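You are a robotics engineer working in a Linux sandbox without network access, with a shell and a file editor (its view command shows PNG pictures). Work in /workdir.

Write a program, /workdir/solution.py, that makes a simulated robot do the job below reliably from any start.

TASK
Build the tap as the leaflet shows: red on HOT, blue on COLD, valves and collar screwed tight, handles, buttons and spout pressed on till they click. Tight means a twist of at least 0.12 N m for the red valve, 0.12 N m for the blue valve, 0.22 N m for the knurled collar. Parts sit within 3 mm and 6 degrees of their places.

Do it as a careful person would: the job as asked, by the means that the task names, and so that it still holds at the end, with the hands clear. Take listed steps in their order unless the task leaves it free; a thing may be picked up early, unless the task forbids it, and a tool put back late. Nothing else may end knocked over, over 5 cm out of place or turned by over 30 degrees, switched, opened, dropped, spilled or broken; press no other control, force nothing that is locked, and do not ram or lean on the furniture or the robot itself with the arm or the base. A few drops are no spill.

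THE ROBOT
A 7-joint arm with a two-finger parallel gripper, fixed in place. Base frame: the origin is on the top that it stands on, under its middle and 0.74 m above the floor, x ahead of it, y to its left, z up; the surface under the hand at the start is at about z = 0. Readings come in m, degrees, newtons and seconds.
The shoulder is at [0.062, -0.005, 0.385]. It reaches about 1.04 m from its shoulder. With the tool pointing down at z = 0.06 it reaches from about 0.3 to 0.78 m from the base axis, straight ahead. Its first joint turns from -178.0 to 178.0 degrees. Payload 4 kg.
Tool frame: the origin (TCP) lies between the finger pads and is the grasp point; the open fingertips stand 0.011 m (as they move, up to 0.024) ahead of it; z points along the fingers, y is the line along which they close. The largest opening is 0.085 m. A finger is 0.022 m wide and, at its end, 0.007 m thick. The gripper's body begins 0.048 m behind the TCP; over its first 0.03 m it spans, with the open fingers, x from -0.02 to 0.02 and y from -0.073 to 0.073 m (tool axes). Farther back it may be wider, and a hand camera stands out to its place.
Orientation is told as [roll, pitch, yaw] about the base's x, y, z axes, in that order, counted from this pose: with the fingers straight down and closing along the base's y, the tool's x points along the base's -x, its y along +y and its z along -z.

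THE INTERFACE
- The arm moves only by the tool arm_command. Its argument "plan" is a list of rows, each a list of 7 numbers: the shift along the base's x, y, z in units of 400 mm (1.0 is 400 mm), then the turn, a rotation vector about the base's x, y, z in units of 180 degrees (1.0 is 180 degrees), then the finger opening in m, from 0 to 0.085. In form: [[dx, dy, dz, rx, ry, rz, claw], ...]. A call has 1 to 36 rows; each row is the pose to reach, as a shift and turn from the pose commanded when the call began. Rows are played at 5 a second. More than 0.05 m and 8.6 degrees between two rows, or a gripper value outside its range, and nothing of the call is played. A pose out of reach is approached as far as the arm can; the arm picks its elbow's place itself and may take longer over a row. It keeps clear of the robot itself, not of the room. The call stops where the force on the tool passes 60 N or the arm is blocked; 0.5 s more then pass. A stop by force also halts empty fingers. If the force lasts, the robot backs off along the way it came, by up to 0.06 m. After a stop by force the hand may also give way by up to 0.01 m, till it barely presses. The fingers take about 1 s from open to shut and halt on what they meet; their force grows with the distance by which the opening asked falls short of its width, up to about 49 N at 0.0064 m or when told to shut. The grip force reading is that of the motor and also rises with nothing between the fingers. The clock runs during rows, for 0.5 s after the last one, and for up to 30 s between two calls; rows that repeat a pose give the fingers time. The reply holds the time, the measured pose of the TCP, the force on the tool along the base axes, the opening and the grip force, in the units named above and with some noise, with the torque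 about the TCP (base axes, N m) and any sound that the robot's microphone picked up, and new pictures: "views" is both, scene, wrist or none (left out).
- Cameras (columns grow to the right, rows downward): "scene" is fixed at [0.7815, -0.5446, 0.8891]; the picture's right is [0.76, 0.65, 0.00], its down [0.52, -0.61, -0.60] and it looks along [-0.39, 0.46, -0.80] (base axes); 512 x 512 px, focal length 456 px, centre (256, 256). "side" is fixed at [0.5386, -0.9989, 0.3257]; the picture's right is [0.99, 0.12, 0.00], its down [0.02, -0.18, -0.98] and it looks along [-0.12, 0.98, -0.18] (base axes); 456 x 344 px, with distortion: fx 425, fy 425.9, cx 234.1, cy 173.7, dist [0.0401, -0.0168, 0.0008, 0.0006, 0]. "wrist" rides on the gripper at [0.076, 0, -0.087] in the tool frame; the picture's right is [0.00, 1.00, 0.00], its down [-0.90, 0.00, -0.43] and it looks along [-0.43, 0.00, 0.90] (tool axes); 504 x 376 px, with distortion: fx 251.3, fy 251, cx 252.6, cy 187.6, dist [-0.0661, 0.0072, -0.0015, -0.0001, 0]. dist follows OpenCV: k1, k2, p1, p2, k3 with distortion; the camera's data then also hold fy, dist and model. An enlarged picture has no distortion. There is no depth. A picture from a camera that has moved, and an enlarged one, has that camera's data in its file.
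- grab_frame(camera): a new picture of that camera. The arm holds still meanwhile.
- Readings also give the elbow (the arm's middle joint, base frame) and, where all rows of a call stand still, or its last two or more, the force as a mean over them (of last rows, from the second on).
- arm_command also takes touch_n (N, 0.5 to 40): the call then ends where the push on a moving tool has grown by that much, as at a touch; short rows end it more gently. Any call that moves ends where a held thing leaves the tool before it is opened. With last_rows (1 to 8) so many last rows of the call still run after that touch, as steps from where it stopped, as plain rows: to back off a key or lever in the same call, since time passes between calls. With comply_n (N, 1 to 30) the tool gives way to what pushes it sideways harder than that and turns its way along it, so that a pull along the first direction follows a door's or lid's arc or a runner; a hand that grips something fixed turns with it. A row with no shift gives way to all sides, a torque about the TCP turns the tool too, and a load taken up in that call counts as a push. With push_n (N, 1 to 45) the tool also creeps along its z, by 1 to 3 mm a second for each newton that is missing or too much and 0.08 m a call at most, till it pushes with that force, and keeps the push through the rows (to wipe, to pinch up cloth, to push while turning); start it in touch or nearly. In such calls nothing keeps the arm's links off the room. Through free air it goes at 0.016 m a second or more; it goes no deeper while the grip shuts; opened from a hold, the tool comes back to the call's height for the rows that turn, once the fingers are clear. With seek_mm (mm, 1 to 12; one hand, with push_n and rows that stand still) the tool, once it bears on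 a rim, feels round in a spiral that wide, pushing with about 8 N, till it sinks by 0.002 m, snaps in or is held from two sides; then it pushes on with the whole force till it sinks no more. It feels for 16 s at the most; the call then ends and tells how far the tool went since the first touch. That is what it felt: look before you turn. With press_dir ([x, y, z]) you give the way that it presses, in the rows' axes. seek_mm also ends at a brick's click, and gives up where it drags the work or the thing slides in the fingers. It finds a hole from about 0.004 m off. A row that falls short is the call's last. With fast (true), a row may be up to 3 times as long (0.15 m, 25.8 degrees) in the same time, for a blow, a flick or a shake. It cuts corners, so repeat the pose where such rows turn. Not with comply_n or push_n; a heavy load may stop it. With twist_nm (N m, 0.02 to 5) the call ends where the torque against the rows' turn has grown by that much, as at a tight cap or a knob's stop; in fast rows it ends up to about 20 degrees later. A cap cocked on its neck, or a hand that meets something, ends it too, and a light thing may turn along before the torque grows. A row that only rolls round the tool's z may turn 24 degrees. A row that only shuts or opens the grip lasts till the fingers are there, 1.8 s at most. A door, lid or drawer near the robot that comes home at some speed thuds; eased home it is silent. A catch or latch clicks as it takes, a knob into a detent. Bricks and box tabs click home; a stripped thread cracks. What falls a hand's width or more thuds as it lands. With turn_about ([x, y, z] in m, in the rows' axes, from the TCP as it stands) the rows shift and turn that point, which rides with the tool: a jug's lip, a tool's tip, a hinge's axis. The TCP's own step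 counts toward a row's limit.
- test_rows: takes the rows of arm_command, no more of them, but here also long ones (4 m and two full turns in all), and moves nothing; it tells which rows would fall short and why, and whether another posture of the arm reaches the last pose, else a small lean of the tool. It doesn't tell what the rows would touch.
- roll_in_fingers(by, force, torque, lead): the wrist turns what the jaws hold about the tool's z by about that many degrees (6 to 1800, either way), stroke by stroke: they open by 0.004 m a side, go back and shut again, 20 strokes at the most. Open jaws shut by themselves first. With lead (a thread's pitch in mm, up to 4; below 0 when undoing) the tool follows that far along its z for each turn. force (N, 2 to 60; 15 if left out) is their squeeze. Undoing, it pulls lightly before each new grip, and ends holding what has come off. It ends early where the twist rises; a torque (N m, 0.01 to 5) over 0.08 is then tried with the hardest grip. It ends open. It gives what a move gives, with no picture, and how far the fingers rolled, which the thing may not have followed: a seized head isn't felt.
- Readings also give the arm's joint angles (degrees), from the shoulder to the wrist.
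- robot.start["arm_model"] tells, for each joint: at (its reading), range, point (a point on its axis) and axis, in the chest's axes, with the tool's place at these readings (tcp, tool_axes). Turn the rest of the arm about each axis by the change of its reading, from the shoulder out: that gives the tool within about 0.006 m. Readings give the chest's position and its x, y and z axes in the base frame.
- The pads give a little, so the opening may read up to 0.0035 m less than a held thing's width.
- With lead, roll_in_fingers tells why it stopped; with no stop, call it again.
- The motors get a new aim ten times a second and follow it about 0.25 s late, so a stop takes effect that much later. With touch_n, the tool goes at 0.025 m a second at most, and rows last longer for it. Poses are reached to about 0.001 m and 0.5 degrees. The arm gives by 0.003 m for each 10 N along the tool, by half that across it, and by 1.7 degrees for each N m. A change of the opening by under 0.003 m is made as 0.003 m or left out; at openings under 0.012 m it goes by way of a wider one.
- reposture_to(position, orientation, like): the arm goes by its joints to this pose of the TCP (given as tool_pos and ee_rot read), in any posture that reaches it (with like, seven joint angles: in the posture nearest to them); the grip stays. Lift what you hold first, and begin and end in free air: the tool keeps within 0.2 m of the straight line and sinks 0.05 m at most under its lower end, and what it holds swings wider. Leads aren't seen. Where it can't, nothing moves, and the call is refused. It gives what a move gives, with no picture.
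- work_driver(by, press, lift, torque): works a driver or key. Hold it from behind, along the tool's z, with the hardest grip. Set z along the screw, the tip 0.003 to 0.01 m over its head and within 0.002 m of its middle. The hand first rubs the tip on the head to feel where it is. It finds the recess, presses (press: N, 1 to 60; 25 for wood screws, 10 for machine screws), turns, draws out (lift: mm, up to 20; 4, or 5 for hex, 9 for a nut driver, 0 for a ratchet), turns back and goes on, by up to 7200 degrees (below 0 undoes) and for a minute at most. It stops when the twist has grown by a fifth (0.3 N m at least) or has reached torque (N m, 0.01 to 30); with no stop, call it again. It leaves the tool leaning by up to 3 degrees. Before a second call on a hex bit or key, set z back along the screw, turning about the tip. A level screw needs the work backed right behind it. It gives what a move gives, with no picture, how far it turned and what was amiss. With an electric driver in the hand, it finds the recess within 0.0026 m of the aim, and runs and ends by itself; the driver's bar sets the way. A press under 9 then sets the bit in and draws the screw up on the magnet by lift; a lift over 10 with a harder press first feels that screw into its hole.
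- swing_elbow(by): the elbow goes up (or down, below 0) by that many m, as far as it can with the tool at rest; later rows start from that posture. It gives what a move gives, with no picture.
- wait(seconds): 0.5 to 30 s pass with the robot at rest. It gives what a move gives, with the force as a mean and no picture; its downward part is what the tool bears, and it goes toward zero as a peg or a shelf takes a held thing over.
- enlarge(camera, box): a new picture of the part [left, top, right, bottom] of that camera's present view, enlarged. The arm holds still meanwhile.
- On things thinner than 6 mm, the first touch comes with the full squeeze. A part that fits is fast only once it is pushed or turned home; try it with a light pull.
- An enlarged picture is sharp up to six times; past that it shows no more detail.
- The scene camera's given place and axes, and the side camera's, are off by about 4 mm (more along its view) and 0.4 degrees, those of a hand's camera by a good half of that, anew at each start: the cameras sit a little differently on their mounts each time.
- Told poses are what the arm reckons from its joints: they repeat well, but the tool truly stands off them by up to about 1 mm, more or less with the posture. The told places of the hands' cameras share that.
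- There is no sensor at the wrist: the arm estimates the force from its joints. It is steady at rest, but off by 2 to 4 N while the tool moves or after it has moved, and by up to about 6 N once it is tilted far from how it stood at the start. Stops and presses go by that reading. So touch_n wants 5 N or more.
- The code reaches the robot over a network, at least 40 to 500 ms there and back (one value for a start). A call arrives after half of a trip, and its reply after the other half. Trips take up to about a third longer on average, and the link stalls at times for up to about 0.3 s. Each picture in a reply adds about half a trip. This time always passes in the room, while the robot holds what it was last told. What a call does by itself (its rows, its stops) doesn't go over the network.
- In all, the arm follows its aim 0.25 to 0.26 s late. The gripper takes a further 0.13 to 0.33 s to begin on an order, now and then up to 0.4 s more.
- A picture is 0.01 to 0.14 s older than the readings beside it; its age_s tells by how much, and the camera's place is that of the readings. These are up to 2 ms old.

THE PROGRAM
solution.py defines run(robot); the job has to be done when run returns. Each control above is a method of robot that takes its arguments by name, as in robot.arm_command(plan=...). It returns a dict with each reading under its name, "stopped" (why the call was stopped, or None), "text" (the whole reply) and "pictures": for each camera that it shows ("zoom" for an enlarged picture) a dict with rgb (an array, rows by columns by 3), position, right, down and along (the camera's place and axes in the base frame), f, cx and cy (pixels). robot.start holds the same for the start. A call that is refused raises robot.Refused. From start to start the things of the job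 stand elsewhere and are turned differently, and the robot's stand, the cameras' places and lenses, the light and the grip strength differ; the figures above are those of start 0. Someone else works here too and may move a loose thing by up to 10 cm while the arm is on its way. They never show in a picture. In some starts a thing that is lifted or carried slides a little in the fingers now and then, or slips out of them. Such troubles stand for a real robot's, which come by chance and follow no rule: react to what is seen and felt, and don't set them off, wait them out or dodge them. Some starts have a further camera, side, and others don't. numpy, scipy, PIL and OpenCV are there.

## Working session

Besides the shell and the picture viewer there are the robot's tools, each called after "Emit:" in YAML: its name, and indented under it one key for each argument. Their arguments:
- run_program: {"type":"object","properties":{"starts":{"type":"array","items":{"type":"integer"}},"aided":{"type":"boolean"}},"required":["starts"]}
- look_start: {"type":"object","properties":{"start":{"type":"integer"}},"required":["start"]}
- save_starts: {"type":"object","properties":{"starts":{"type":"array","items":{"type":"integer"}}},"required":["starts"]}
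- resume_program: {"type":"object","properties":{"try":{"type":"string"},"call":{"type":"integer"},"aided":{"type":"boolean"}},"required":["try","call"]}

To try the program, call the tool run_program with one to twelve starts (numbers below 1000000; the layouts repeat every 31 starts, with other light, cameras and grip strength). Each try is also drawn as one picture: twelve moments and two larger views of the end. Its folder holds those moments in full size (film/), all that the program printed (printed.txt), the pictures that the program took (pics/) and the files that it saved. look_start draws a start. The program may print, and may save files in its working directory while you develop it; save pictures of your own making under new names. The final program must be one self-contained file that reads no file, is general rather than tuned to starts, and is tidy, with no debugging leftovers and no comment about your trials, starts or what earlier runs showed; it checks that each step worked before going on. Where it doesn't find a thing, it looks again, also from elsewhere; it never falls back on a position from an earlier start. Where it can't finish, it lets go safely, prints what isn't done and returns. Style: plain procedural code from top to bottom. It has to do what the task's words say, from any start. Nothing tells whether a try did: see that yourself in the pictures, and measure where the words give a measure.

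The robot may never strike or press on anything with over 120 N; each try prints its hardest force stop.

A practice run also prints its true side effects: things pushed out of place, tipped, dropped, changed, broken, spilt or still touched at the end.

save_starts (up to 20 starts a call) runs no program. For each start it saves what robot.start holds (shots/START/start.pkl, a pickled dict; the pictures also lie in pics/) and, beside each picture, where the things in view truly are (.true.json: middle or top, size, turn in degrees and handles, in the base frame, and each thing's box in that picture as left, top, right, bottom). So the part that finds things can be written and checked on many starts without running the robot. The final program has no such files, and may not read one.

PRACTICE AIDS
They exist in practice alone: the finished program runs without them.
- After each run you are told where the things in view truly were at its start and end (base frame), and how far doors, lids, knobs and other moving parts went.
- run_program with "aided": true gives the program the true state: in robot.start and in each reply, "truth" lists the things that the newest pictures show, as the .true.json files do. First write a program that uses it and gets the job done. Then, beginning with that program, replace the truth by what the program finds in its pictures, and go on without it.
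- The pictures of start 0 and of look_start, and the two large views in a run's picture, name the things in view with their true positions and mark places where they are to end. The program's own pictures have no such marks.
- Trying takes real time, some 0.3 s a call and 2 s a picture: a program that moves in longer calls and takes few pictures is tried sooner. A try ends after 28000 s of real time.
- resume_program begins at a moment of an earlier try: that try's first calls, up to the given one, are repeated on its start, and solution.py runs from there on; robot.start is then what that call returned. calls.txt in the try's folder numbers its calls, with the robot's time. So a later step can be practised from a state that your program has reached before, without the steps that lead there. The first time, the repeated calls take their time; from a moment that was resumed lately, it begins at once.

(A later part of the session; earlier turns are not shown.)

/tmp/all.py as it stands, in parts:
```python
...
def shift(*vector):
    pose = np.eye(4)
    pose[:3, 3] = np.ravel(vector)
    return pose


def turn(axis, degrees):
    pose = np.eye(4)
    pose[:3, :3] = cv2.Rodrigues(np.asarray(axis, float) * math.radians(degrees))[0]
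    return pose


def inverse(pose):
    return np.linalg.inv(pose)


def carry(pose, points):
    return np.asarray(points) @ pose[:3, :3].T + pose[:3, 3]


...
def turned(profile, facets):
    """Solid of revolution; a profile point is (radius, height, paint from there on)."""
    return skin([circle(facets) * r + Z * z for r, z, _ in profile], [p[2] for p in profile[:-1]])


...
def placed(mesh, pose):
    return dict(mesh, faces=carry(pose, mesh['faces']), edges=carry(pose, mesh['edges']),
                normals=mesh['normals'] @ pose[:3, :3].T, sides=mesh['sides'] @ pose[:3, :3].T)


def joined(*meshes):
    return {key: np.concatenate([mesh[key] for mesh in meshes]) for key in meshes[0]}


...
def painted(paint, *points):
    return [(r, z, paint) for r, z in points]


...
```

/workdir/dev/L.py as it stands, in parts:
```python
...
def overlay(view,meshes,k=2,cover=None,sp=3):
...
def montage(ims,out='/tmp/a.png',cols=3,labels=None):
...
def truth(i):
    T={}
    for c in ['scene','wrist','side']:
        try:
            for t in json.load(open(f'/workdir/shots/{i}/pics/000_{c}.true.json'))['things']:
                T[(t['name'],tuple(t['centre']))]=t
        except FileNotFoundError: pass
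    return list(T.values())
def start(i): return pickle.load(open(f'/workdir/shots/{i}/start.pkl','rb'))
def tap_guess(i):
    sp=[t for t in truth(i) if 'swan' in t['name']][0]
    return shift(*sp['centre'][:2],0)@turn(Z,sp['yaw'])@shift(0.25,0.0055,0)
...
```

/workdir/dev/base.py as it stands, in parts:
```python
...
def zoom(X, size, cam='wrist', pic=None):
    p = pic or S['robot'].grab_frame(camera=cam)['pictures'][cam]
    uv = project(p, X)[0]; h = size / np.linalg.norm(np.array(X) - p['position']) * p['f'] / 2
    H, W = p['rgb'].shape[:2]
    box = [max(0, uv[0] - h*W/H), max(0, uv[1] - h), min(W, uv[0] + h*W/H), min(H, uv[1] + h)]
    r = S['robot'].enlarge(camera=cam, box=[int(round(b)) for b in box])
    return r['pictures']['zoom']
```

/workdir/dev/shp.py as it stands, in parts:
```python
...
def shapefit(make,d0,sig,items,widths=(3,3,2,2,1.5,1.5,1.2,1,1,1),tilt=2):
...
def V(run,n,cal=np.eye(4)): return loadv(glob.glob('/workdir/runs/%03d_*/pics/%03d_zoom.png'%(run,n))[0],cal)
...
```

```bash
cd /workdir; cat dev/base.py; cat dev/ex.py; cat dev/f2.py; cat dev/mk.sh; python -c "
import sys; sys.path.insert(0,'dev')
from L import *
for t in truth(0): print(t)
s=start(0); print(s.keys()); print(s['arm_model'])
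montage([start(i)['pictures']['scene']['rgb'] for i in range(12)],cols=4)
"
```

```text
import math, pickle, time
import numpy as np, cv2
from scipy.spatial.transform import Rotation as Rot
R0 = np.diag([-1.0, 1.0, -1.0])
def rotv(v): return Rot.from_rotvec(np.asarray(v, float)).as_matrix()
def rz(d): return rotv([0, 0, math.radians(d)])
def tool_R(r): return Rot.from_euler('xyz', r['ee_rot'], degrees=True).as_matrix() @ R0
def down(yaw, tilt=0): return rz(yaw) @ rotv([0, -math.radians(tilt), 0]) @ R0
def cam_R(p): return np.array([p['right'], p['down'], p['along']], float).T
def cam_K(p): return np.array([[p['f'], 0, p['cx']], [0, p.get('fy', p['f']), p['cy']], [0, 0, 1.0]])
def project(p, X):
    X = np.atleast_2d(np.asarray(X, float))
    c = (X - np.array(p['position'])) @ cam_R(p)
    x, y = c[:, 0] / c[:, 2], c[:, 1] / c[:, 2]
    if p.get('dist') is not None:
        k1, k2, p1, p2, k3 = p['dist']; r2 = x*x + y*y
        g = 1 + k1*r2 + k2*r2*r2 + k3*r2**3
        x, y = x*g + 2*p1*x*y + p2*(r2 + 2*x*x), y*g + p1*(r2 + 2*y*y) + 2*p2*x*y
    return np.stack([p['f']*x + p['cx'], p.get('fy', p['f'])*y + p['cy']], 1)
def rays(p, uv):
    uv = np.atleast_2d(np.asarray(uv, float))
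    d = np.array(p['dist'], float) if p.get('dist') is not None else np.zeros(5)
    n = cv2.undistortPointsIter(uv[:, None], cam_K(p), d, None, None, (3, 30, 1e-9))[:, 0]
    v = np.c_[n, np.ones(len(n))] @ cam_R(p).T
    return v / np.linalg.norm(v, axis=1)[:, None]
def on_plane(p, uv, z):
    v = rays(p, uv); o = np.array(p['position'])
    return o + v * ((z - o[2]) / v[:, 2])[:, None]
def triang(obs):
    A = np.zeros((3, 3)); b = np.zeros(3)
    for p, uv in obs:
        v = rays(p, uv)[0]; M = np.eye(3) - np.outer(v, v); A += M; b += M @ np.array(p['position'])
    return np.linalg.solve(A, b)
S = {}
def note(r, tag=''):
    S['r'] = r
    print(tag, 't=%.1f' % r['time'], r['tool_pos'], r['ee_rot'], 'F', r['force'], 'T', r['ft_torque'], 'w', r['gripper_width'], r['finger_force'], 'J', r['joint angles'], r['stopped'] or '')
    extra = [l for l in r['text'].split('\n') if l.split(':')[0] not in ('time','tool_pos','ee_rot','force','ft_torque','gripper_width','finger_force','joint angles','elbow','chest position','chest axes')]
    if extra: print('     >>', ' | '.join(extra))
    return r
def begin(robot):
    S['robot'] = robot; S['r'] = robot.start; S['grip'] = 0.085
def pos(): return np.array(S['r']['tool_pos'])
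def ori(): return tool_R(S['r'])
def move(p=None, R=None, grip=None, step=0.04, turn=8.0, hold=0, tag='move', rv=None, **kw):
    if grip is not None: S['grip'] = grip
    d = np.zeros(3) if p is None else np.asarray(p, float) - pos()
    if rv is None:
        rv = np.zeros(3) if R is None else Rot.from_matrix(R @ ori().T).as_rotvec()
    n = max(1, math.ceil(np.linalg.norm(d) / step), math.ceil(np.degrees(np.linalg.norm(rv)) / turn))
    done = 0
    while done < n:
        m = min(36 - hold, n - done)
        rows = [list(d * k / n / 0.4) + list(rv * k / n / math.pi) + [S['grip']] for k in range(1, m + 1)]
        done += m
        if done == n: rows += [rows[-1]] * hold
        r = note(S['robot'].arm_command(plan=rows, **kw), tag)
        if r['stopped']: break
    return r
def zoom(X, size, cam='wrist', pic=None):
    p = pic or S['robot'].grab_frame(camera=cam)['pictures'][cam]
    uv = project(p, X)[0]; h = size / np.linalg.norm(np.array(X) - p['position']) * p['f'] / 2
    H, W = p['rgb'].shape[:2]
    box = [max(0, uv[0] - h*W/H), max(0, uv[1] - h), min(W, uv[0] + h*W/H), min(H, uv[1] + h)]
    r = S['robot'].enlarge(camera=cam, box=[int(round(b)) for b in box])
    return r['pictures']['zoom']
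def tip(w): return 0.011+math.sqrt(0.0575**2-(w/2-0.0066)**2)-0.0448
def T(name,r=None):
    return [t for t in (r or S['robot'].start)['truth'] if name in t['name']]
def inhand(box=(168,190,336,316)):
    r=S['robot'].enlarge(camera='wrist',box=list(box))
    print('   truth:',[(t['name'],t['centre'],t['yaw'],t['tilt']) for t in r.get('truth',[])])
def exact(p,R,**kw):
    move(p,R,views='none',**kw); 
    for i in range(2):
        if np.linalg.norm(pos()-p)>0.0004: move(p,R,views='none',tag='fix')
C=np.array([0.4506,0.0438,0]); U=rz(45)[:,0]; V=rz(45)[:,1]; Z=np.array([0,0,1.])
def pick(c,yaw,w,tipz):
    R=down(yaw); g=np.array([c[0],c[1],tipz+tip(w)])
    move([*pos()[:2],0.2],views='none',grip=min(0.085,w+0.016))
    move([*c[:2],0.2],R,views='none')
    exact(g+Z*0.04,R)
    exact(g,R,step=0.02)
    move(grip=0.0,views='none'); inhand()
    move(g*[1,1,0]+Z*0.2,views='none')
    return g[2]
def push(n,**kw):
    return note(S['robot'].arm_command(plan=[[0,0,0,0,0,0,S['grip']]]*kw.pop('rows',10),push_n=n,views='none',**kw),'push')
from shp import *
O=shift(0.0014,0.0013,-0.0008)
ims=[]
def show(make,d,items):
    for v,T in items: ims.append(overlay(v,[placed(make(d),T)],1)); print('   ',T[:3,3],T[:3,2])
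def lying(c,yaw): return shift(c[0],c[1],0.012)@turn(Z,yaw)@turn(X,90)@turn(Z,30)@shift(0,0,-0.028)
mk=lambda d: turned(painted(BRASS,(15,0),(d[0],0),(d[0],d[1]),(d[2],d[3]),(d[2],d[4]),(d[5],20),(d[6],20),(d[6],d[7]),(15,d[7]),(15,0)),48)
T=O@shift(0.418,-0.153,0)
d,it=shapefit(mk,[18.5,14.5,17.5,15.2,19.5,17,4.75,17],[.03,.5,.3,.5,.3,.3,.3,2],[(V0(6),T,.001),(V0(8),T,.001),(V(8,68),shift(.3886,-.0214,.11),.004),(V(8,61),shift(.498,-.183,0),.003)]); show(mk,d,it)
mk=lambda d: turned(painted(WHITE,(d[5],0),(d[0],0),(d[0],d[1]),(d[2],d[1]),(d[2],d[3]),(d[4],d[3]),(d[5],d[6]),(d[5],0)),48)
T=O@shift(0.334,-0.201,0)
d,it=shapefit(mk,[13,23,15.8,31.3,12,10.75,30],[.3,.5,.2,.3,.3,.3,.5],[(V0(11),T,.001),(V0(14),T,.001),(V(9,164),shift(.386,.066,0),.003),(V(9,171),shift(.453,.043,.089),.003)]); show(mk,d,it)
def mk(d):
    hub = (painted(BLUE,(4.3, 0), (d[0], 0))+ painted(BRASS, (d[0], d[1]), (d[0], d[2]), (d[3], 22), (d[4], 22), (d[5], d[6]), (d[5], 15), (0, 15)))
    arm = turned(painted(BRASS, (d[7], 10)) + painted(BLUE, (d[7], d[8]), (d[9], d[10]), (d[9], d[11]), (d[12], 29), (0, 29)),18)
    return joined(turned(hub, 48), *[placed(arm, turn(Z, yaw) @ shift(0, 0, d[13] * MM) @ turn(Y, 90)) for yaw in range(0, 360, 90)])
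T=O@shift(0.528,-0.276,0)@turn(Z,23)
d,it=shapefit(mk,[11,5.5,21.5,10.5,6.9,5.85,21,4,19,6,22,26,3,15],.7,[(V0(19),T,.001),(V0(22),T,.001),(V(8,85),shift(.74,.192,0)@turn(Z,48),.003),(V(8,107),shift(.389,-.021,.093)@turn(Z,45),.003)]); show(mk,d,it)
mk=lambda d: turned(painted(BLUE,(0,0),(d[0],0),(d[0],d[1]),(d[2],d[1]),(d[2],d[3]),(d[4],16),(0,16)),48)
T=O@shift(0.61,-0.218,0)
d,it=shapefit(mk,[5.5,5.3,9.4,13.3,7],[.5,.5,.1,.5,.5],[(V0(27),T,.001),(V0(30),T,.001),(V(8,118),shift(.609,.249,0),.003),(V(8,139),shift(.389,-.021,.112),.002)]); show(mk,d,it)
mk=lambda d: turned(painted(BRASS,(d[6],d[7]),(17.5,d[7]),(17.5,0),(d[0],0),(d[0],d[1]),(d[2],d[3]),(d[4],d[3]),(d[6],d[5]),(d[6],d[7])),48)
T=O@shift(0.63,-0.271,0)
d,it=shapefit(mk,[21.4,23.7,20.9,24.3,12.25,23,11,20],[.1,.5,.5,.3,.5,.5,.5,2],[(V0(32),T,.001),(V0(35),T,.001),(V(9,187),shift(.707,.303,0),.003),(V(12,268),shift(.453,.043,.071),.003)]); show(mk,d,it)
def mk(d):
    barrel = painted(BLUE, (0, 0), (d[0], 0), (d[1], d[2])) + painted(BRASS, (d[1], d[3]), (d[1], d[4]))
    hexagon = painted(BRASS, (0, d[4]), (13.85, d[4]), (13.85, d[5]), (0, d[5]))
    stem = painted(BLUE, (d[6], d[5]), (d[6], d[7])) + painted(BRASS, (d[8], d[7]), (d[8], d[9]), (d[10], 56), (0, 56))
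    return joined(turned(barrel, 32), turned(hexagon, 6), turned(stem, 32))
d,it=shapefit(mk,[7.8,9.3,1.5,5.5,20,30,9.3,32,4,55,3],.7,[(V0(48),O@lying((0.319,0.221),71),.002),(V0(63),O@lying((0.366,0.033),-64),.002)],tilt=10); show(mk,d,it)
montage(ims,cols=4)
#!/bin/bash
cat /workdir/dev/base.py "$@" > /workdir/solution.py
{'name': 'valve shroud', 'centre': [0.418, -0.153, 0.01], 'size': [0.037, 0.037, 0.02], 'yaw': -159.0, 'tilt': 0, 'foot_top_z': [0.0, 0.02], 'box': [218, 241, 236, 257]}
{'name': 'valve shroud', 'centre': [0.288, -0.113, 0.01], 'size': [0.037, 0.037, 0.02], 'yaw': -117.0, 'tilt': 0, 'foot_top_z': [0.0, 0.02], 'box': [163, 233, 180, 247]}
{'name': 'white spout liner', 'centre': [0.334, -0.201, 0.016], 'size': [0.032, 0.032, 0.031], 'yaw': -24.0, 'tilt': 0, 'foot_top_z': [0.0, 0.031], 'box': [174, 243, 191, 262]}
{'name': 'red valve', 'centre': [0.366, 0.033, 0.012], 'size': [0.028, 0.024, 0.056], 'yaw': -64.0, 'tilt': 99, 'foot_top_z': [-0.004, 0.029], 'box': [206, 216, 228, 226]}
{'name': 'red cross handle', 'centre': [0.722, -0.199, 0.011], 'size': [0.058, 0.058, 0.022], 'yaw': 116.0, 'tilt': 0, 'foot_top_z': [0.0, 0.022], 'box': [368, 256, 395, 272]}
{'name': 'red index button', 'centre': [0.493, 0.077, 0.008], 'size': [0.019, 0.019, 0.016], 'yaw': -177.0, 'tilt': 0, 'foot_top_z': [0.0, 0.016]}
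{'name': 'blue valve', 'centre': [0.319, 0.221, 0.012], 'size': [0.028, 0.024, 0.056], 'yaw': 71.0, 'tilt': 90, 'foot_top_z': [0.0, 0.024], 'box': [202, 198, 214, 207]}
{'name': 'blue cross handle', 'centre': [0.528, -0.276, 0.011], 'size': [0.058, 0.058, 0.022], 'yaw': 23.0, 'tilt': 0, 'foot_top_z': [0.0, 0.022], 'box': [262, 265, 294, 283]}
{'name': 'blue index button', 'centre': [0.61, -0.218, 0.008], 'size': [0.019, 0.019, 0.016], 'yaw': -176.0, 'tilt': 0, 'foot_top_z': [0.0, 0.016], 'box': [316, 262, 327, 272]}
{'name': 'knurled collar', 'centre': [0.63, -0.271, 0.012], 'size': [0.043, 0.043, 0.024], 'yaw': -135.0, 'tilt': 0, 'foot_top_z': [0.0, 0.024], 'box': [323, 266, 349, 289]}
{'name': 'swan neck spout', 'centre': [0.323, 0.111, 0.081], 'size': [0.024, 0.126, 0.158], 'yaw': -45.0, 'tilt': 3, 'foot_top_z': [-0.001, 0.163], 'box': [186, 161, 225, 203]}
{'name': 'leaflet', 'centre': [0.738, 0.111, 0.133], 'size': [0.42, 0.193, 0.265], 'yaw': -33.0, 'tilt': 0, 'foot_top_z': [0.0, 0.265], 'box': [277, 117, 468, 253]}
dict_keys(['stopped', 'text', 'time', 'tool_pos', 'ee_rot', 'force', 'ft_torque', 'gripper_width', 'finger_force', 'joint angles', 'elbow', 'chest position', 'chest axes', 'pictures', 'arm_model'])
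{'at': [20.41, 35.09, 44.5, 91.04, -26.43, 64.83, -149.62], 'range': [[-175.0, 175.0], [-126.0, 126.0], [-175.0, 175.0], [2.0, 145.0], [-175.0, 175.0], [-117.0, 117.0], [-175.0, 175.0]], 'point': [[0.06, 0.0, -0.1283], [0.0619, -0.005, 0.0], [0.1774, 0.0312, 0.1722], [0.2926, 0.0789, 0.3418], [0.4574, -0.0108, 0.2506], [0.5402, -0.0591, 0.2056], [0.5404, -0.059, 0.0382]], 'axis': [[0.0, 0.0, 1.0], [-0.3487, 0.9372, 0.0], [-0.5388, -0.2005, -0.8182], [0.2888, 0.8685, -0.4029], [-0.7815, 0.4569, 0.4248], [0.5048, 0.8633, 0.0001], [-0.0005, 0.0002, 1.0]], 'slides': [False, False, False, False, False, False, False], 'tcp': [0.5405, -0.059, -0.1039], 'tool_axes': [[-1.0, -0.001, -0.0005], [-0.001, 1.0, -0.0002], [0.0005, -0.0002, -1.0]]}
```

View /tmp/a.png

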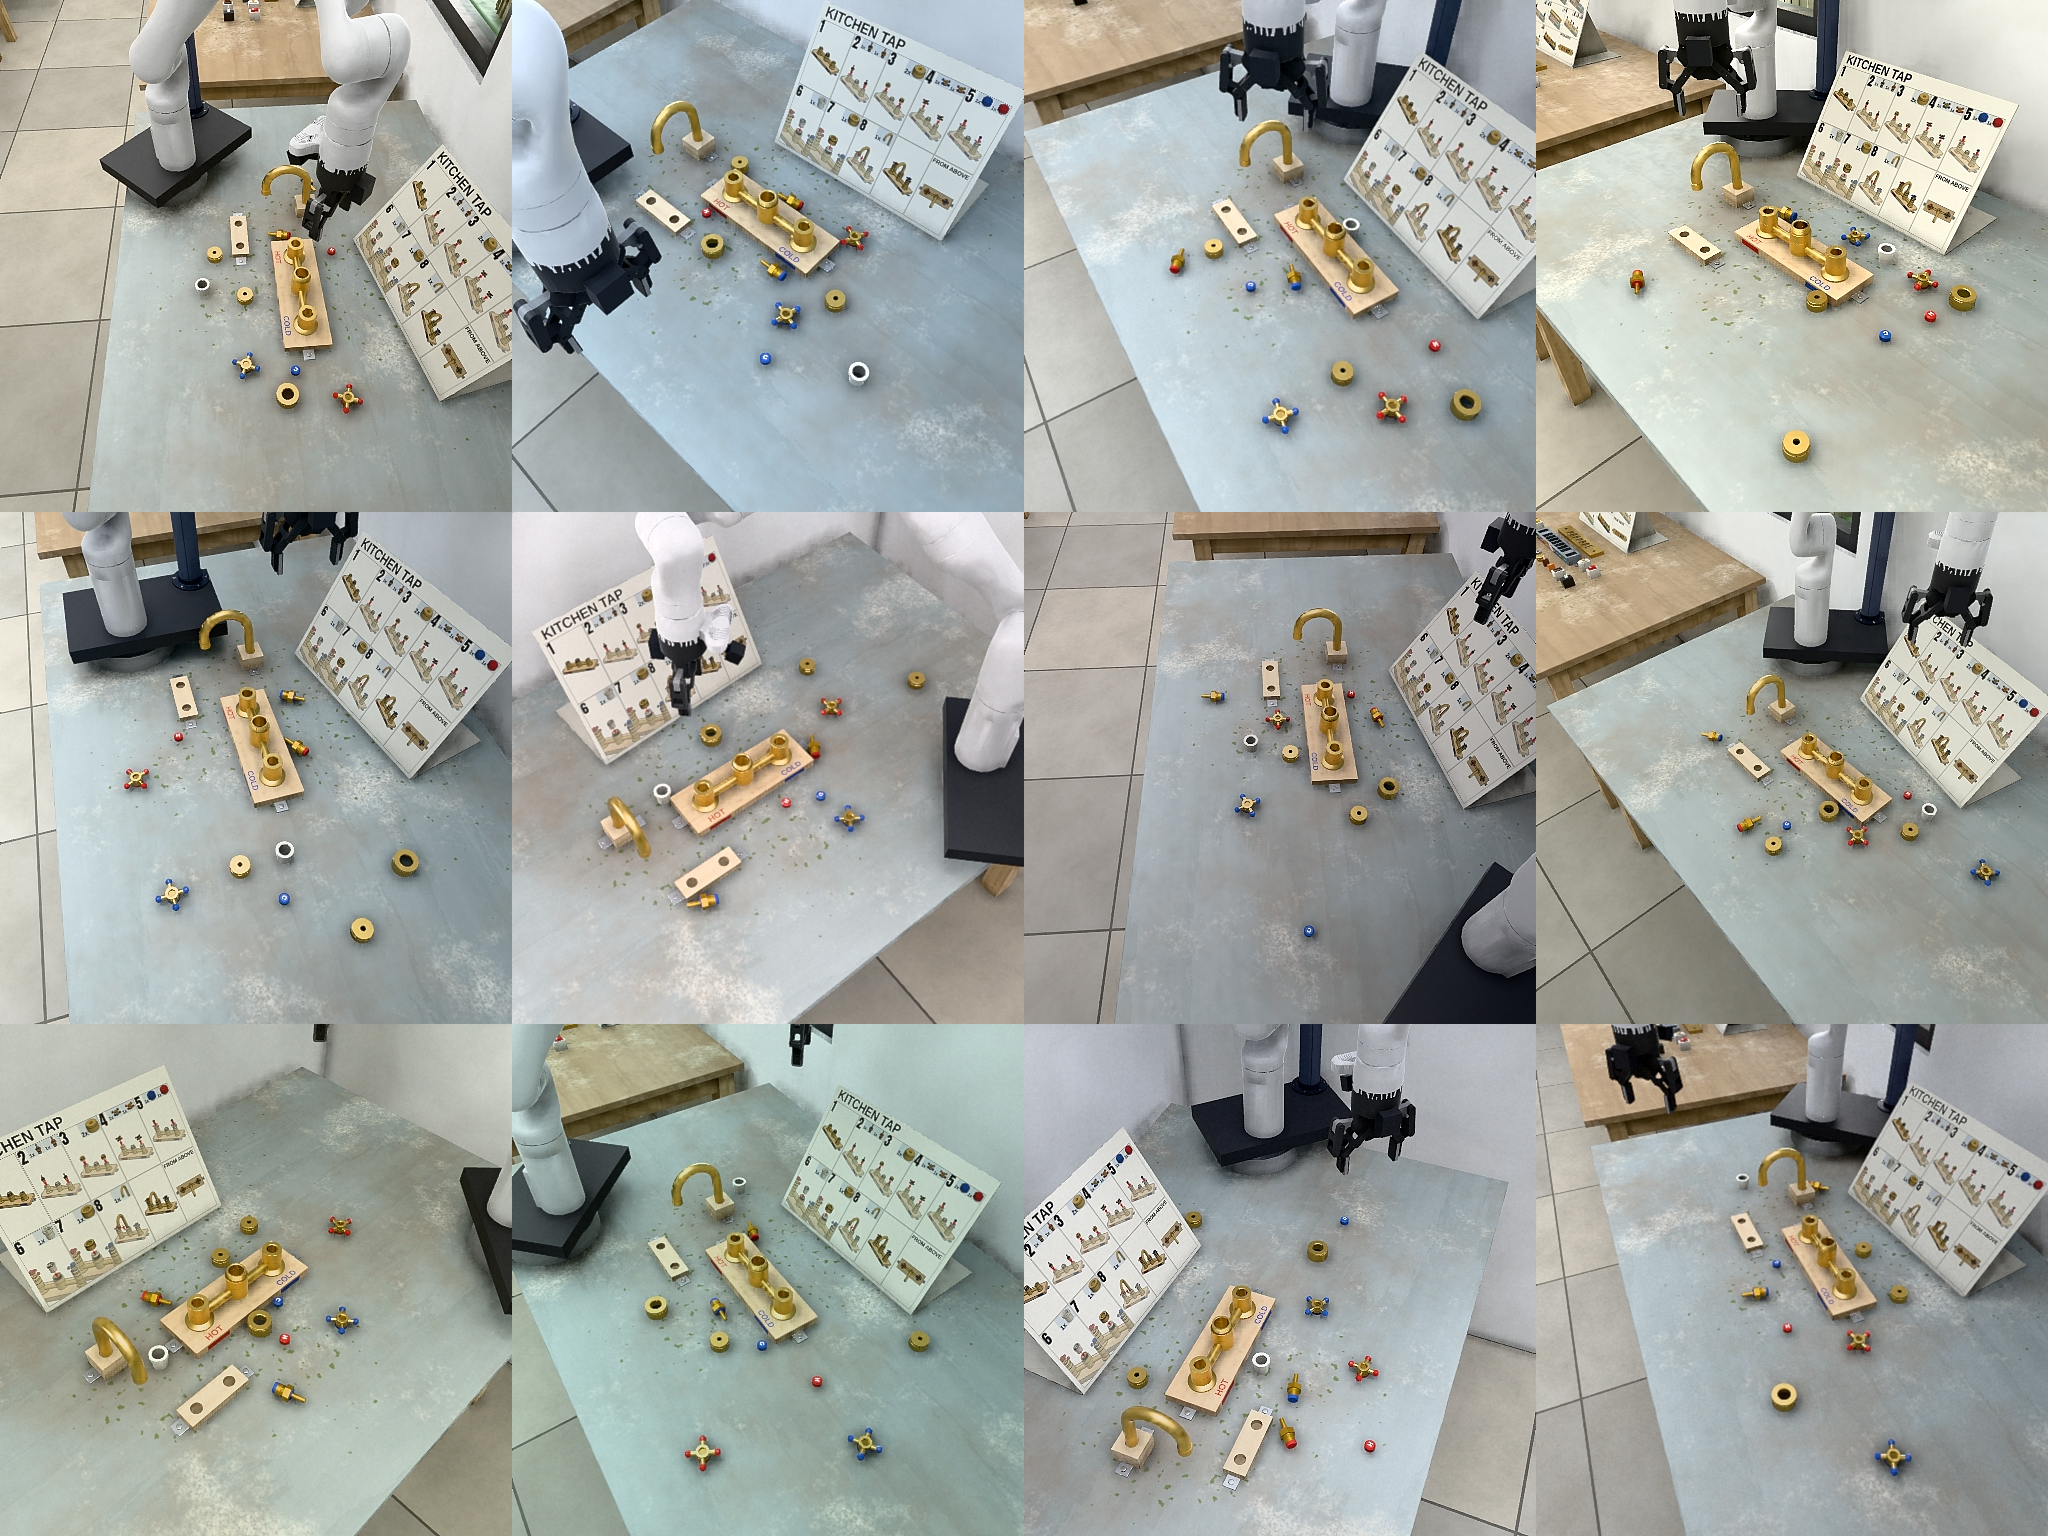

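```bash
cd /workdir; for r in 003 004 005 014; do ls runs/${r}_*/pics | grep png | tr '\n' ' '; echo; done; python -c "
import sys; sys.path.insert(0,'dev')
from L import *
fs=sorted(glob.glob('runs/005_*/pics/*zoom.png'))+sorted(glob.glob('runs/003_*/pics/*zoom.png'))
ims=[cv2.resize(np.array(Image.open(f).convert('RGB')),(252,188)) for f in fs]
montage(ims,cols=8,labels=[f[5:8]+'/'+f.split('/')[-1][:3] for f in fs])
"
```

```text
000_scene.png 000_side.png 000_wrist.png 001_side.png 002_zoom.png 003_scene.png 004_zoom.png 005_scene.png 006_side.png 007_zoom.png 008_scene.png 009_zoom.png 011_side.png 012_zoom.png 013_wrist.png 015_side.png 016_zoom.png 020_wrist.png 021_zoom.png 022_zoom.png 023_zoom.png 026_wrist.png 027_zoom.png 028_zoom.png 029_zoom.png 032_wrist.png 033_zoom.png 034_zoom.png 035_zoom.png 
000_scene.png 000_side.png 000_wrist.png 005_wrist.png 006_zoom.png 007_wrist.png 008_zoom.png 010_wrist.png 011_zoom.png 012_wrist.png 014_zoom.png 018_wrist.png 019_zoom.png 020_wrist.png 022_zoom.png 026_wrist.png 027_zoom.png 028_wrist.png 030_zoom.png 031_wrist.png 032_zoom.png 033_wrist.png 035_zoom.png 039_wrist.png 040_zoom.png 041_wrist.png 042_zoom.png 047_wrist.png 048_zoom.png 052_wrist.png 053_zoom.png 057_wrist.png 058_zoom.png 062_wrist.png 063_zoom.png 065_wrist.png 067_zoom.png 068_zoom.png 069_zoom.png 070_zoom.png 
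000_scene.png 000_side.png 000_wrist.png 003_wrist.png 005_zoom.png 006_zoom.png 007_zoom.png 009_wrist.png 010_zoom.png 012_zoom.png 013_zoom.png 015_wrist.png 016_zoom.png 018_zoom.png 019_zoom.png 021_wrist.png 023_zoom.png 024_zoom.png 025_zoom.png 027_wrist.png 029_zoom.png 030_zoom.png 031_zoom.png 034_wrist.png 035_zoom.png 036_zoom.png 037_zoom.png 040_wrist.png 041_zoom.png 042_zoom.png 043_zoom.png 045_wrist.png 047_zoom.png 048_zoom.png 049_zoom.png 051_wrist.png 053_zoom.png 054_zoom.png 055_zoom.png 057_wrist.png 059_zoom.png 060_zoom.png 061_zoom.png 063_wrist.png 065_zoom.png 066_zoom.png 067_zoom.png 069_wrist.png 071_zoom.png 072_zoom.png 073_zoom.png 
000_scene.png 000_side.png 000_wrist.png 001_zoom.png 002_zoom.png 003_zoom.png 004_zoom.png 
```

View /tmp/a.png

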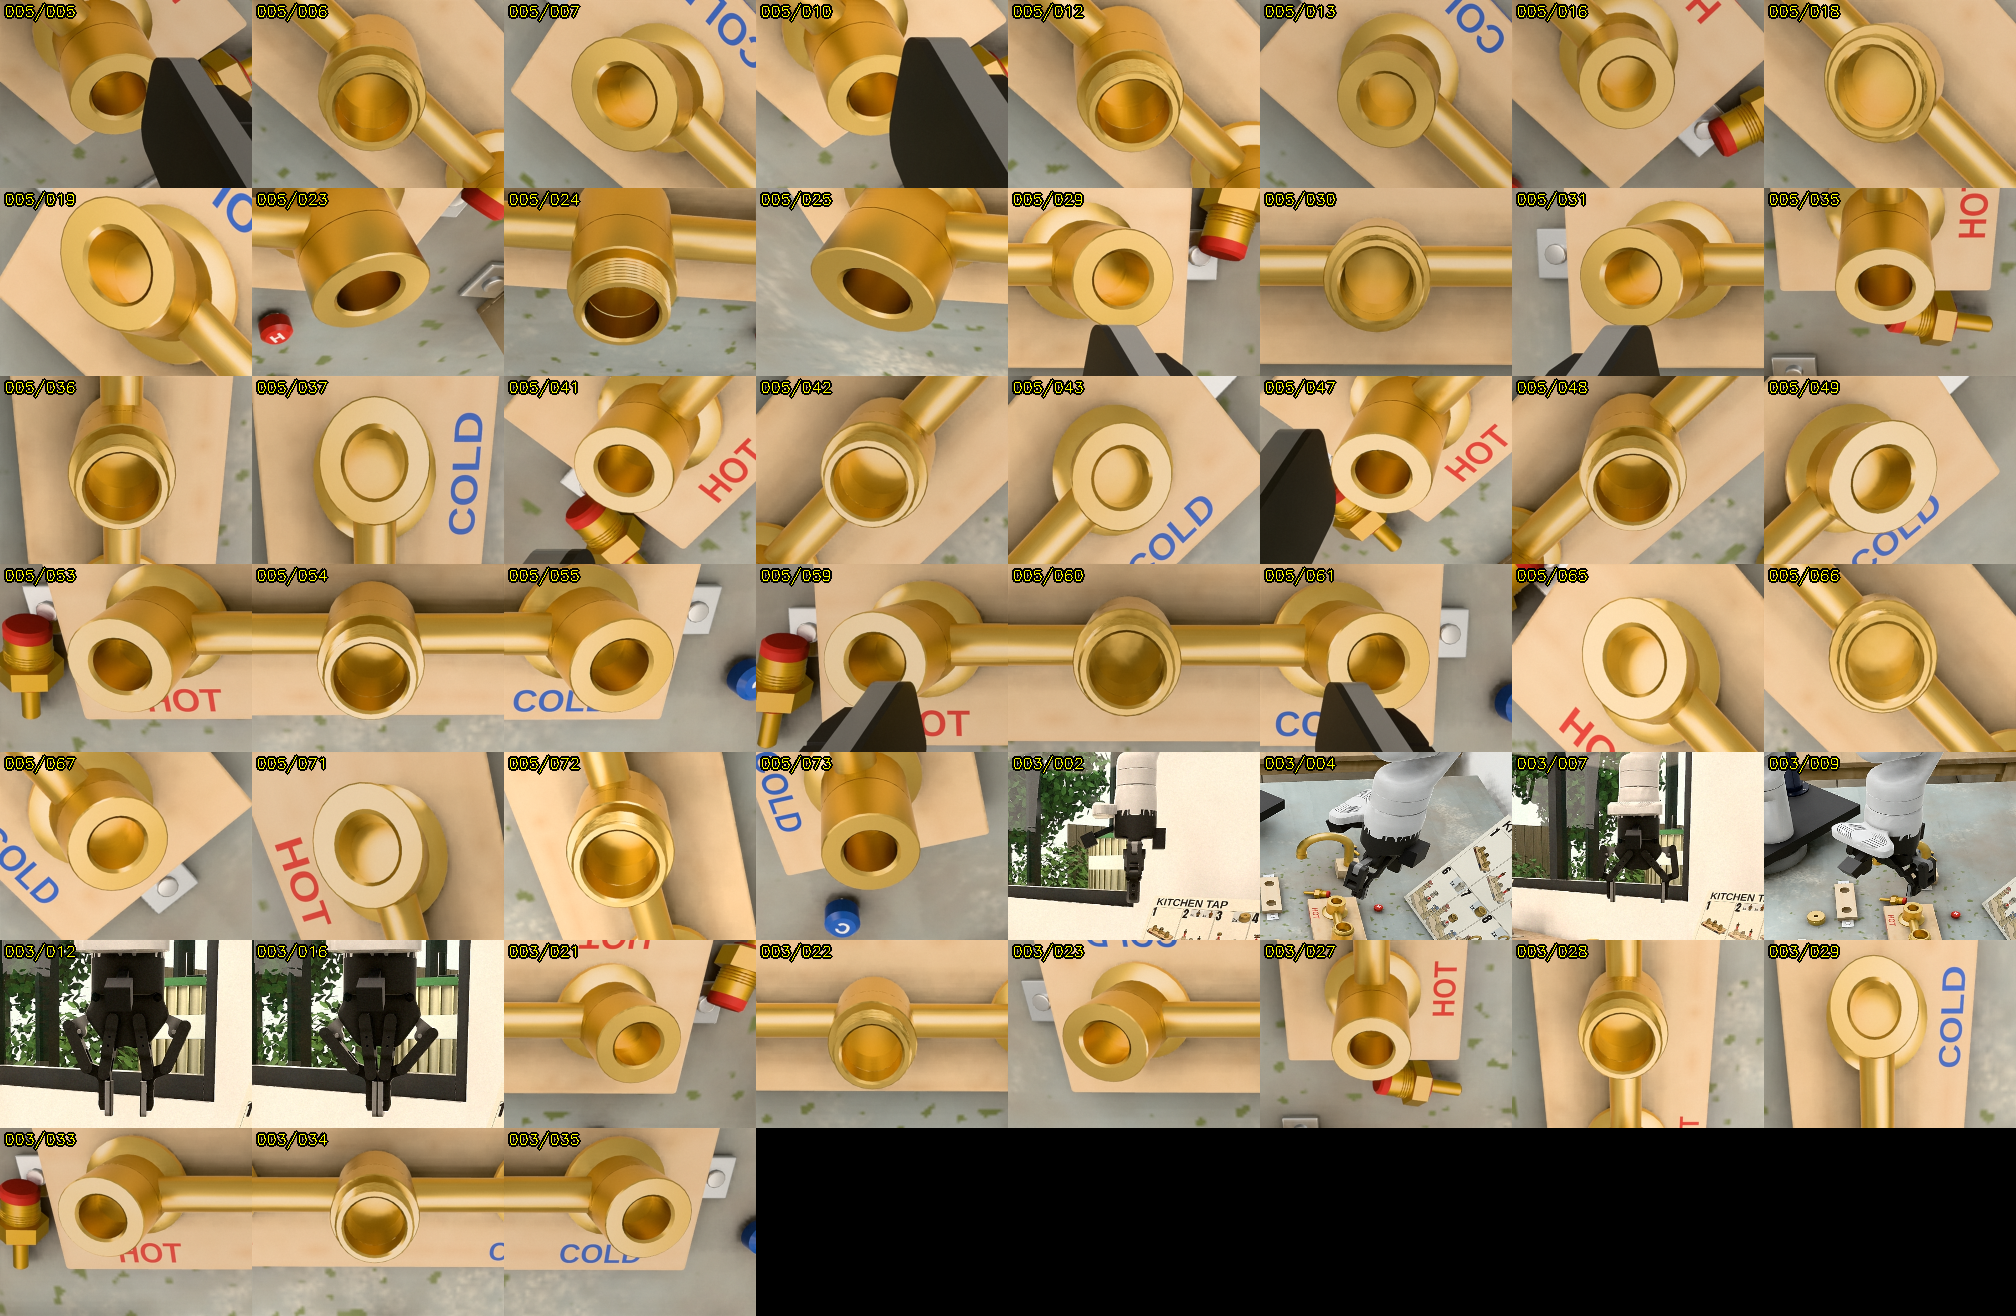

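```bash
cd /workdir/dev; cat > f3.py <<'E'
from shp import *
O=shift(0.0014,0.0013,-0.0008)
TAP=O@tap_guess(0)
ims=[]
def show(make,d,items):
    for v,T in items: ims.append(overlay(v,[placed(make(d),T)],1)); print('   ',carry(inverse(TAP),T[:3,3]),T[:3,2])
def mk(d):
    c=turned(painted(BRASS,(d[0],20),(d[0],d[1]),(d[2],d[3]),(d[4],d[3]),(d[4],d[5]),(d[6],70),(d[7],70),(d[8],d[9]),(d[8],45),(0,45)),48)
    p=placed(turned(painted(BRASS,(d[10],16),(d[10],70)),24),shift(0,0,d[11]*MM)@turn(Y,90))
    return joined(c,p)
H=TAP@shift(-.09,0,0); C=TAP@shift(.09,0,0)@turn(Z,180)
it=[(V(5,n,CAL0),H,.002) for n in (16,23,35,41,53,65,71)]+[(V(5,n,CAL0),C,.002) for n in (7,13,25,37,49,55,73)]
d,it=shapefit(mk,[25,23,23,25,18.5,69.5,17.95,11.2,10,69,9,38],[1,1,2,1,.1,.3,.2,.3,.3,.3,.5,3],it,widths=(8,6,5,4,3,3,2,2,1.5,1.5,1.2,1,1),tilt=.2); show(mk,d,it)
montage(ims,cols=4)
E
python f3.py
```

```text
[np.float64(0.74), np.float64(0.86), np.float64(0.87), np.float64(0.75), np.float64(0.71), np.float64(0.77), np.float64(0.81), np.float64(0.65), np.float64(0.67), np.float64(0.8), np.float64(0.8), np.float64(0.72), np.float64(0.71), np.float64(0.8)]
[25.   23.   23.   25.   18.5  69.5  17.95 11.2  10.   69.    9.   38.  ]
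[26.09 22.91 26.18 23.87 18.45 68.34 18.19 11.33 10.68 67.76  8.96 35.04]
    [-0.0899 -0.0021 -0.0023] [-0.0032  0.0039  1.    ]
    [-0.0897 -0.0028  0.    ] [0.0002 0.01   0.9999]
    [-0.0905 -0.0023 -0.0008] [-0.007   0.0036  1.    ]
    [-0.0907 -0.0028 -0.0016] [-0.0051  0.0018  1.    ]
    [-0.0901 -0.0027 -0.0006] [-0.0058 -0.001   1.    ]
    [-0.0897 -0.0024 -0.0018] [-0.004  0.001  1.   ]
    [-0.0898 -0.0026 -0.001 ] [-0.0029 -0.0013  1.    ]
    [ 0.0909 -0.0018 -0.0004] [-0.0011  0.0009  1.    ]
    [ 0.0904 -0.0015 -0.0013] [-0.0025 -0.0002  1.    ]
    [ 0.0902 -0.0027  0.0005] [0.0075 0.0036 1.    ]
    [ 0.0903 -0.0021 -0.0013] [-0.0012 -0.0018  1.    ]
    [ 0.0905 -0.0019 -0.0009] [-0.0033 -0.0081  1.    ]
    [ 0.0909 -0.0025 -0.0003] [-0.0016 -0.0039  1.    ]
    [ 0.091  -0.0023 -0.0001] [ 0.0027 -0.0064  1.    ]
```

View /tmp/a.png

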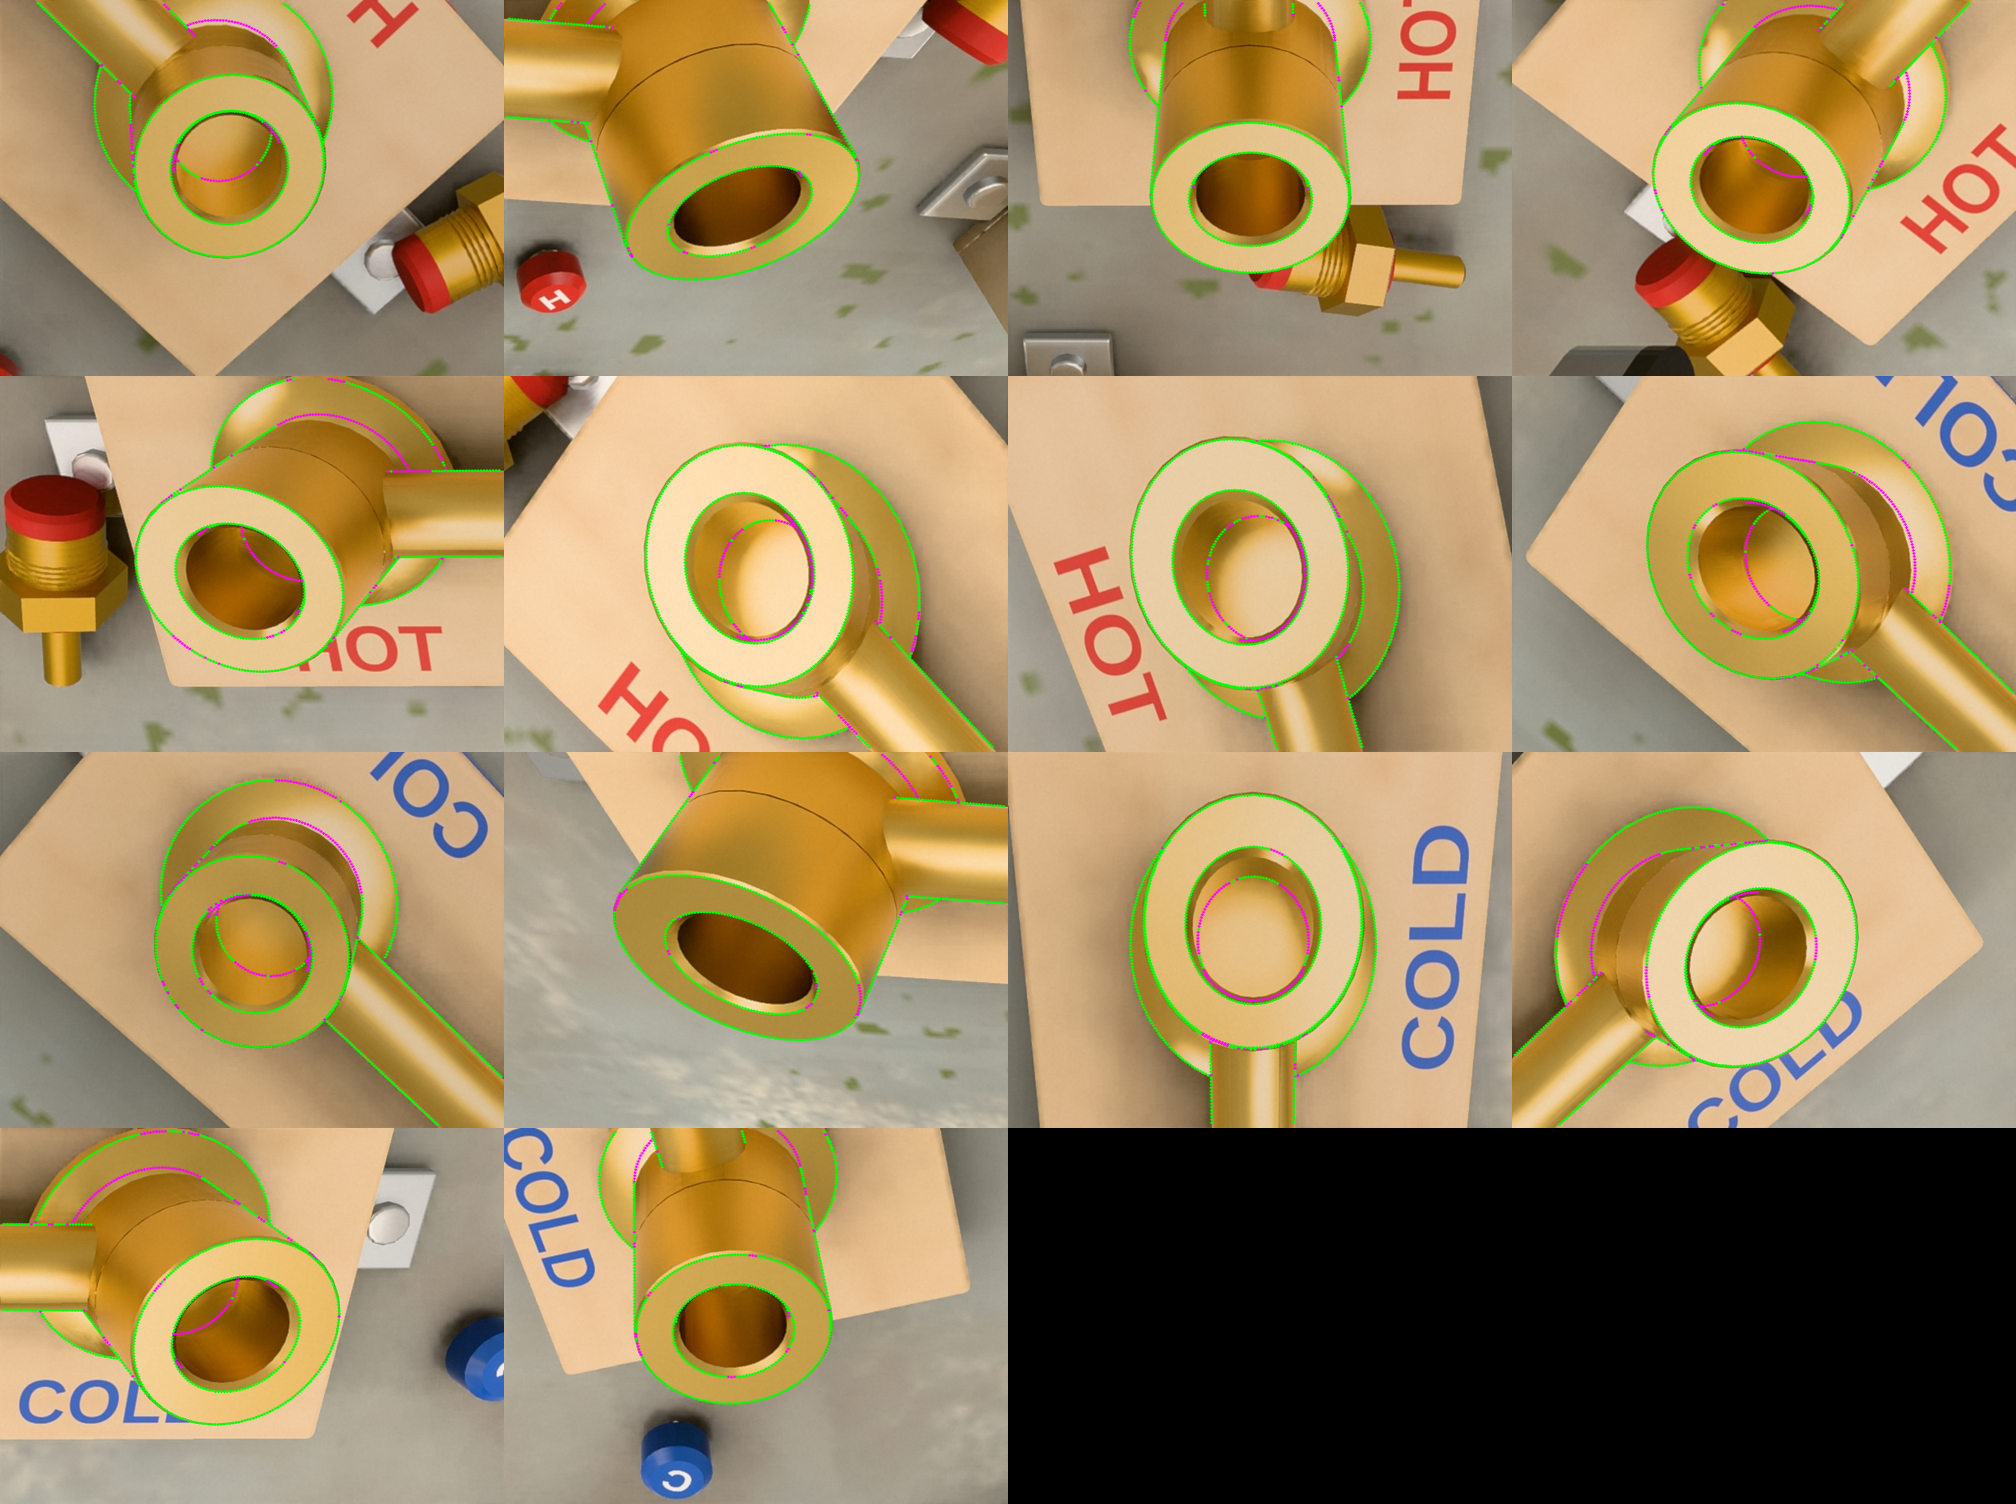

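```bash
cd /workdir/dev; cat > f3.py <<'E'
from shp import *
O=shift(0.0014,0.0013,-0.0008)
TAP=O@tap_guess(0)@shift(0,-0.0023,0)
ims=[]
def show(make,d,items):
    for v,T in items: ims.append(overlay(v,[placed(make(d),T)],1)); print('   ',carry(inverse(TAP),T[:3,3]),T[:3,2])
def mk(d):
    c=turned(painted(BRASS,(d[0],20),(d[0],d[1]),(d[4],d[3]),(d[4],d[5]),(d[6],70),(d[7],70),(d[8],d[9]),(d[8],25),(0,25)),48)
    p=placed(turned(painted(BRASS,(d[10],16),(d[10],70)),24),shift(0,0,d[11]*MM)@turn(Y,90))
    return joined(c,p)
H=TAP@shift(-.09,0,0); C=TAP@shift(.09,0,0)@turn(Z,180)
it=[(V(5,n,CAL0),H,.002) for n in (16,23,35,41)]+[(V(5,n,CAL0),C,.002) for n in (7,13,25,37)]
d,it=shapefit(mk,[26,22.5,23,28,18.5,69.3,17.95,11.2,9.9,68.8,9,35],[1,1,2,2,.1,.2,.1,.2,.2,.2,.5,3],it,widths=(3,3,2,2,1.5,1.5,1.2,1,1),tilt=.2); show(mk,d,it)
def mk(d):
    c=turned(painted(BRASS,(d[0],20),(d[0],d[1]),(d[2],d[3]),(d[2],d[4]),(d[5],70),(d[6],70),(d[6],d[7]),(d[8],82),(d[9],82),(d[10],d[11]),(d[10],25),(0,25)),48)
    p=placed(turned(painted(BRASS,(9,16),(9,70)),24),shift(0,0,35*MM)@turn(Y,90))
    return joined(c,p,placed(p,turn(Z,180)))
it=[(V(5,n,CAL0),TAP,.002) for n in (6,18,24,30,36,42,54,72)]
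d,it=shapefit(mk,[22,22,19.5,28,69.3,19,17,81,16.25,14.2,13,81],[3,1,1,2,1,1,.5,.3,.2,.2,.3,.3],it,widths=(6,5,4,3,3,2,2,1.5,1.5,1.2,1,1),tilt=.2); show(mk,d,it)
montage(ims,cols=4)
E
python f3.py
```

```text
[np.float64(0.83), np.float64(0.88), np.float64(0.91), np.float64(0.86), np.float64(0.77), np.float64(0.79), np.float64(0.86), np.float64(0.82)]
[26.   22.5  23.   28.   18.5  69.3  17.95 11.2   9.9  68.8   9.   35.  ]
[25.97 24.15 23.   29.14 18.4  68.66 18.05 11.25 10.09 68.61  8.93 35.02]
    [-0.0892 -0.0002 -0.0001] [-0.0033  0.0047  1.    ]
    [-0.0894 -0.0008  0.0005] [-0.0006  0.0069  1.    ]
    [-0.0896 -0.      0.0003] [-0.0053  0.0022  1.    ]
    [-0.0893 -0.0003  0.0005] [-0.0046  0.0012  1.    ]
    [0.0906 0.0001 0.001 ] [-0.0004  0.0012  1.    ]
    [0.0906 0.0001 0.0004] [-0.0012  0.0033  1.    ]
    [ 0.09   -0.0006  0.001 ] [0.0039 0.0028 1.    ]
    [0.0902 0.0002 0.0001] [-0.002 -0.001  1.   ]
[np.float64(0.7), np.float64(0.72), np.float64(0.76), np.float64(0.72), np.float64(0.8), np.float64(0.77), np.float64(0.79), np.float64(0.78)]
[22.   22.   19.5  28.   69.3  19.   17.   81.   16.25 14.2  13.   81.  ]
[20.76 22.13 20.43 28.21 70.32 20.35 17.39 80.64 16.61 14.48 14.4  80.93]
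    [ 0.0006  0.0003 -0.0014] [-0.0033  0.011   0.9999]
    [ 0.0006  0.0007 -0.0037] [ 0.0009 -0.0008  1.    ]
    [ 0.0004 -0.0002 -0.0004] [0.0066 0.0113 0.9999]
    [ 0.0005  0.0002 -0.0023] [0.0009 0.0034 1.    ]
    [-0.0007  0.0005 -0.0024] [-0.0103  0.0006  0.9999]
    [-0.0001 -0.0001 -0.0039] [-0.0147  0.0035  0.9999]
    [ 0.0005 -0.0004 -0.0019] [-0.011  -0.0071  0.9999]
    [ 0.0011  0.0001 -0.002 ] [-0.0002 -0.0108  0.9999]
```

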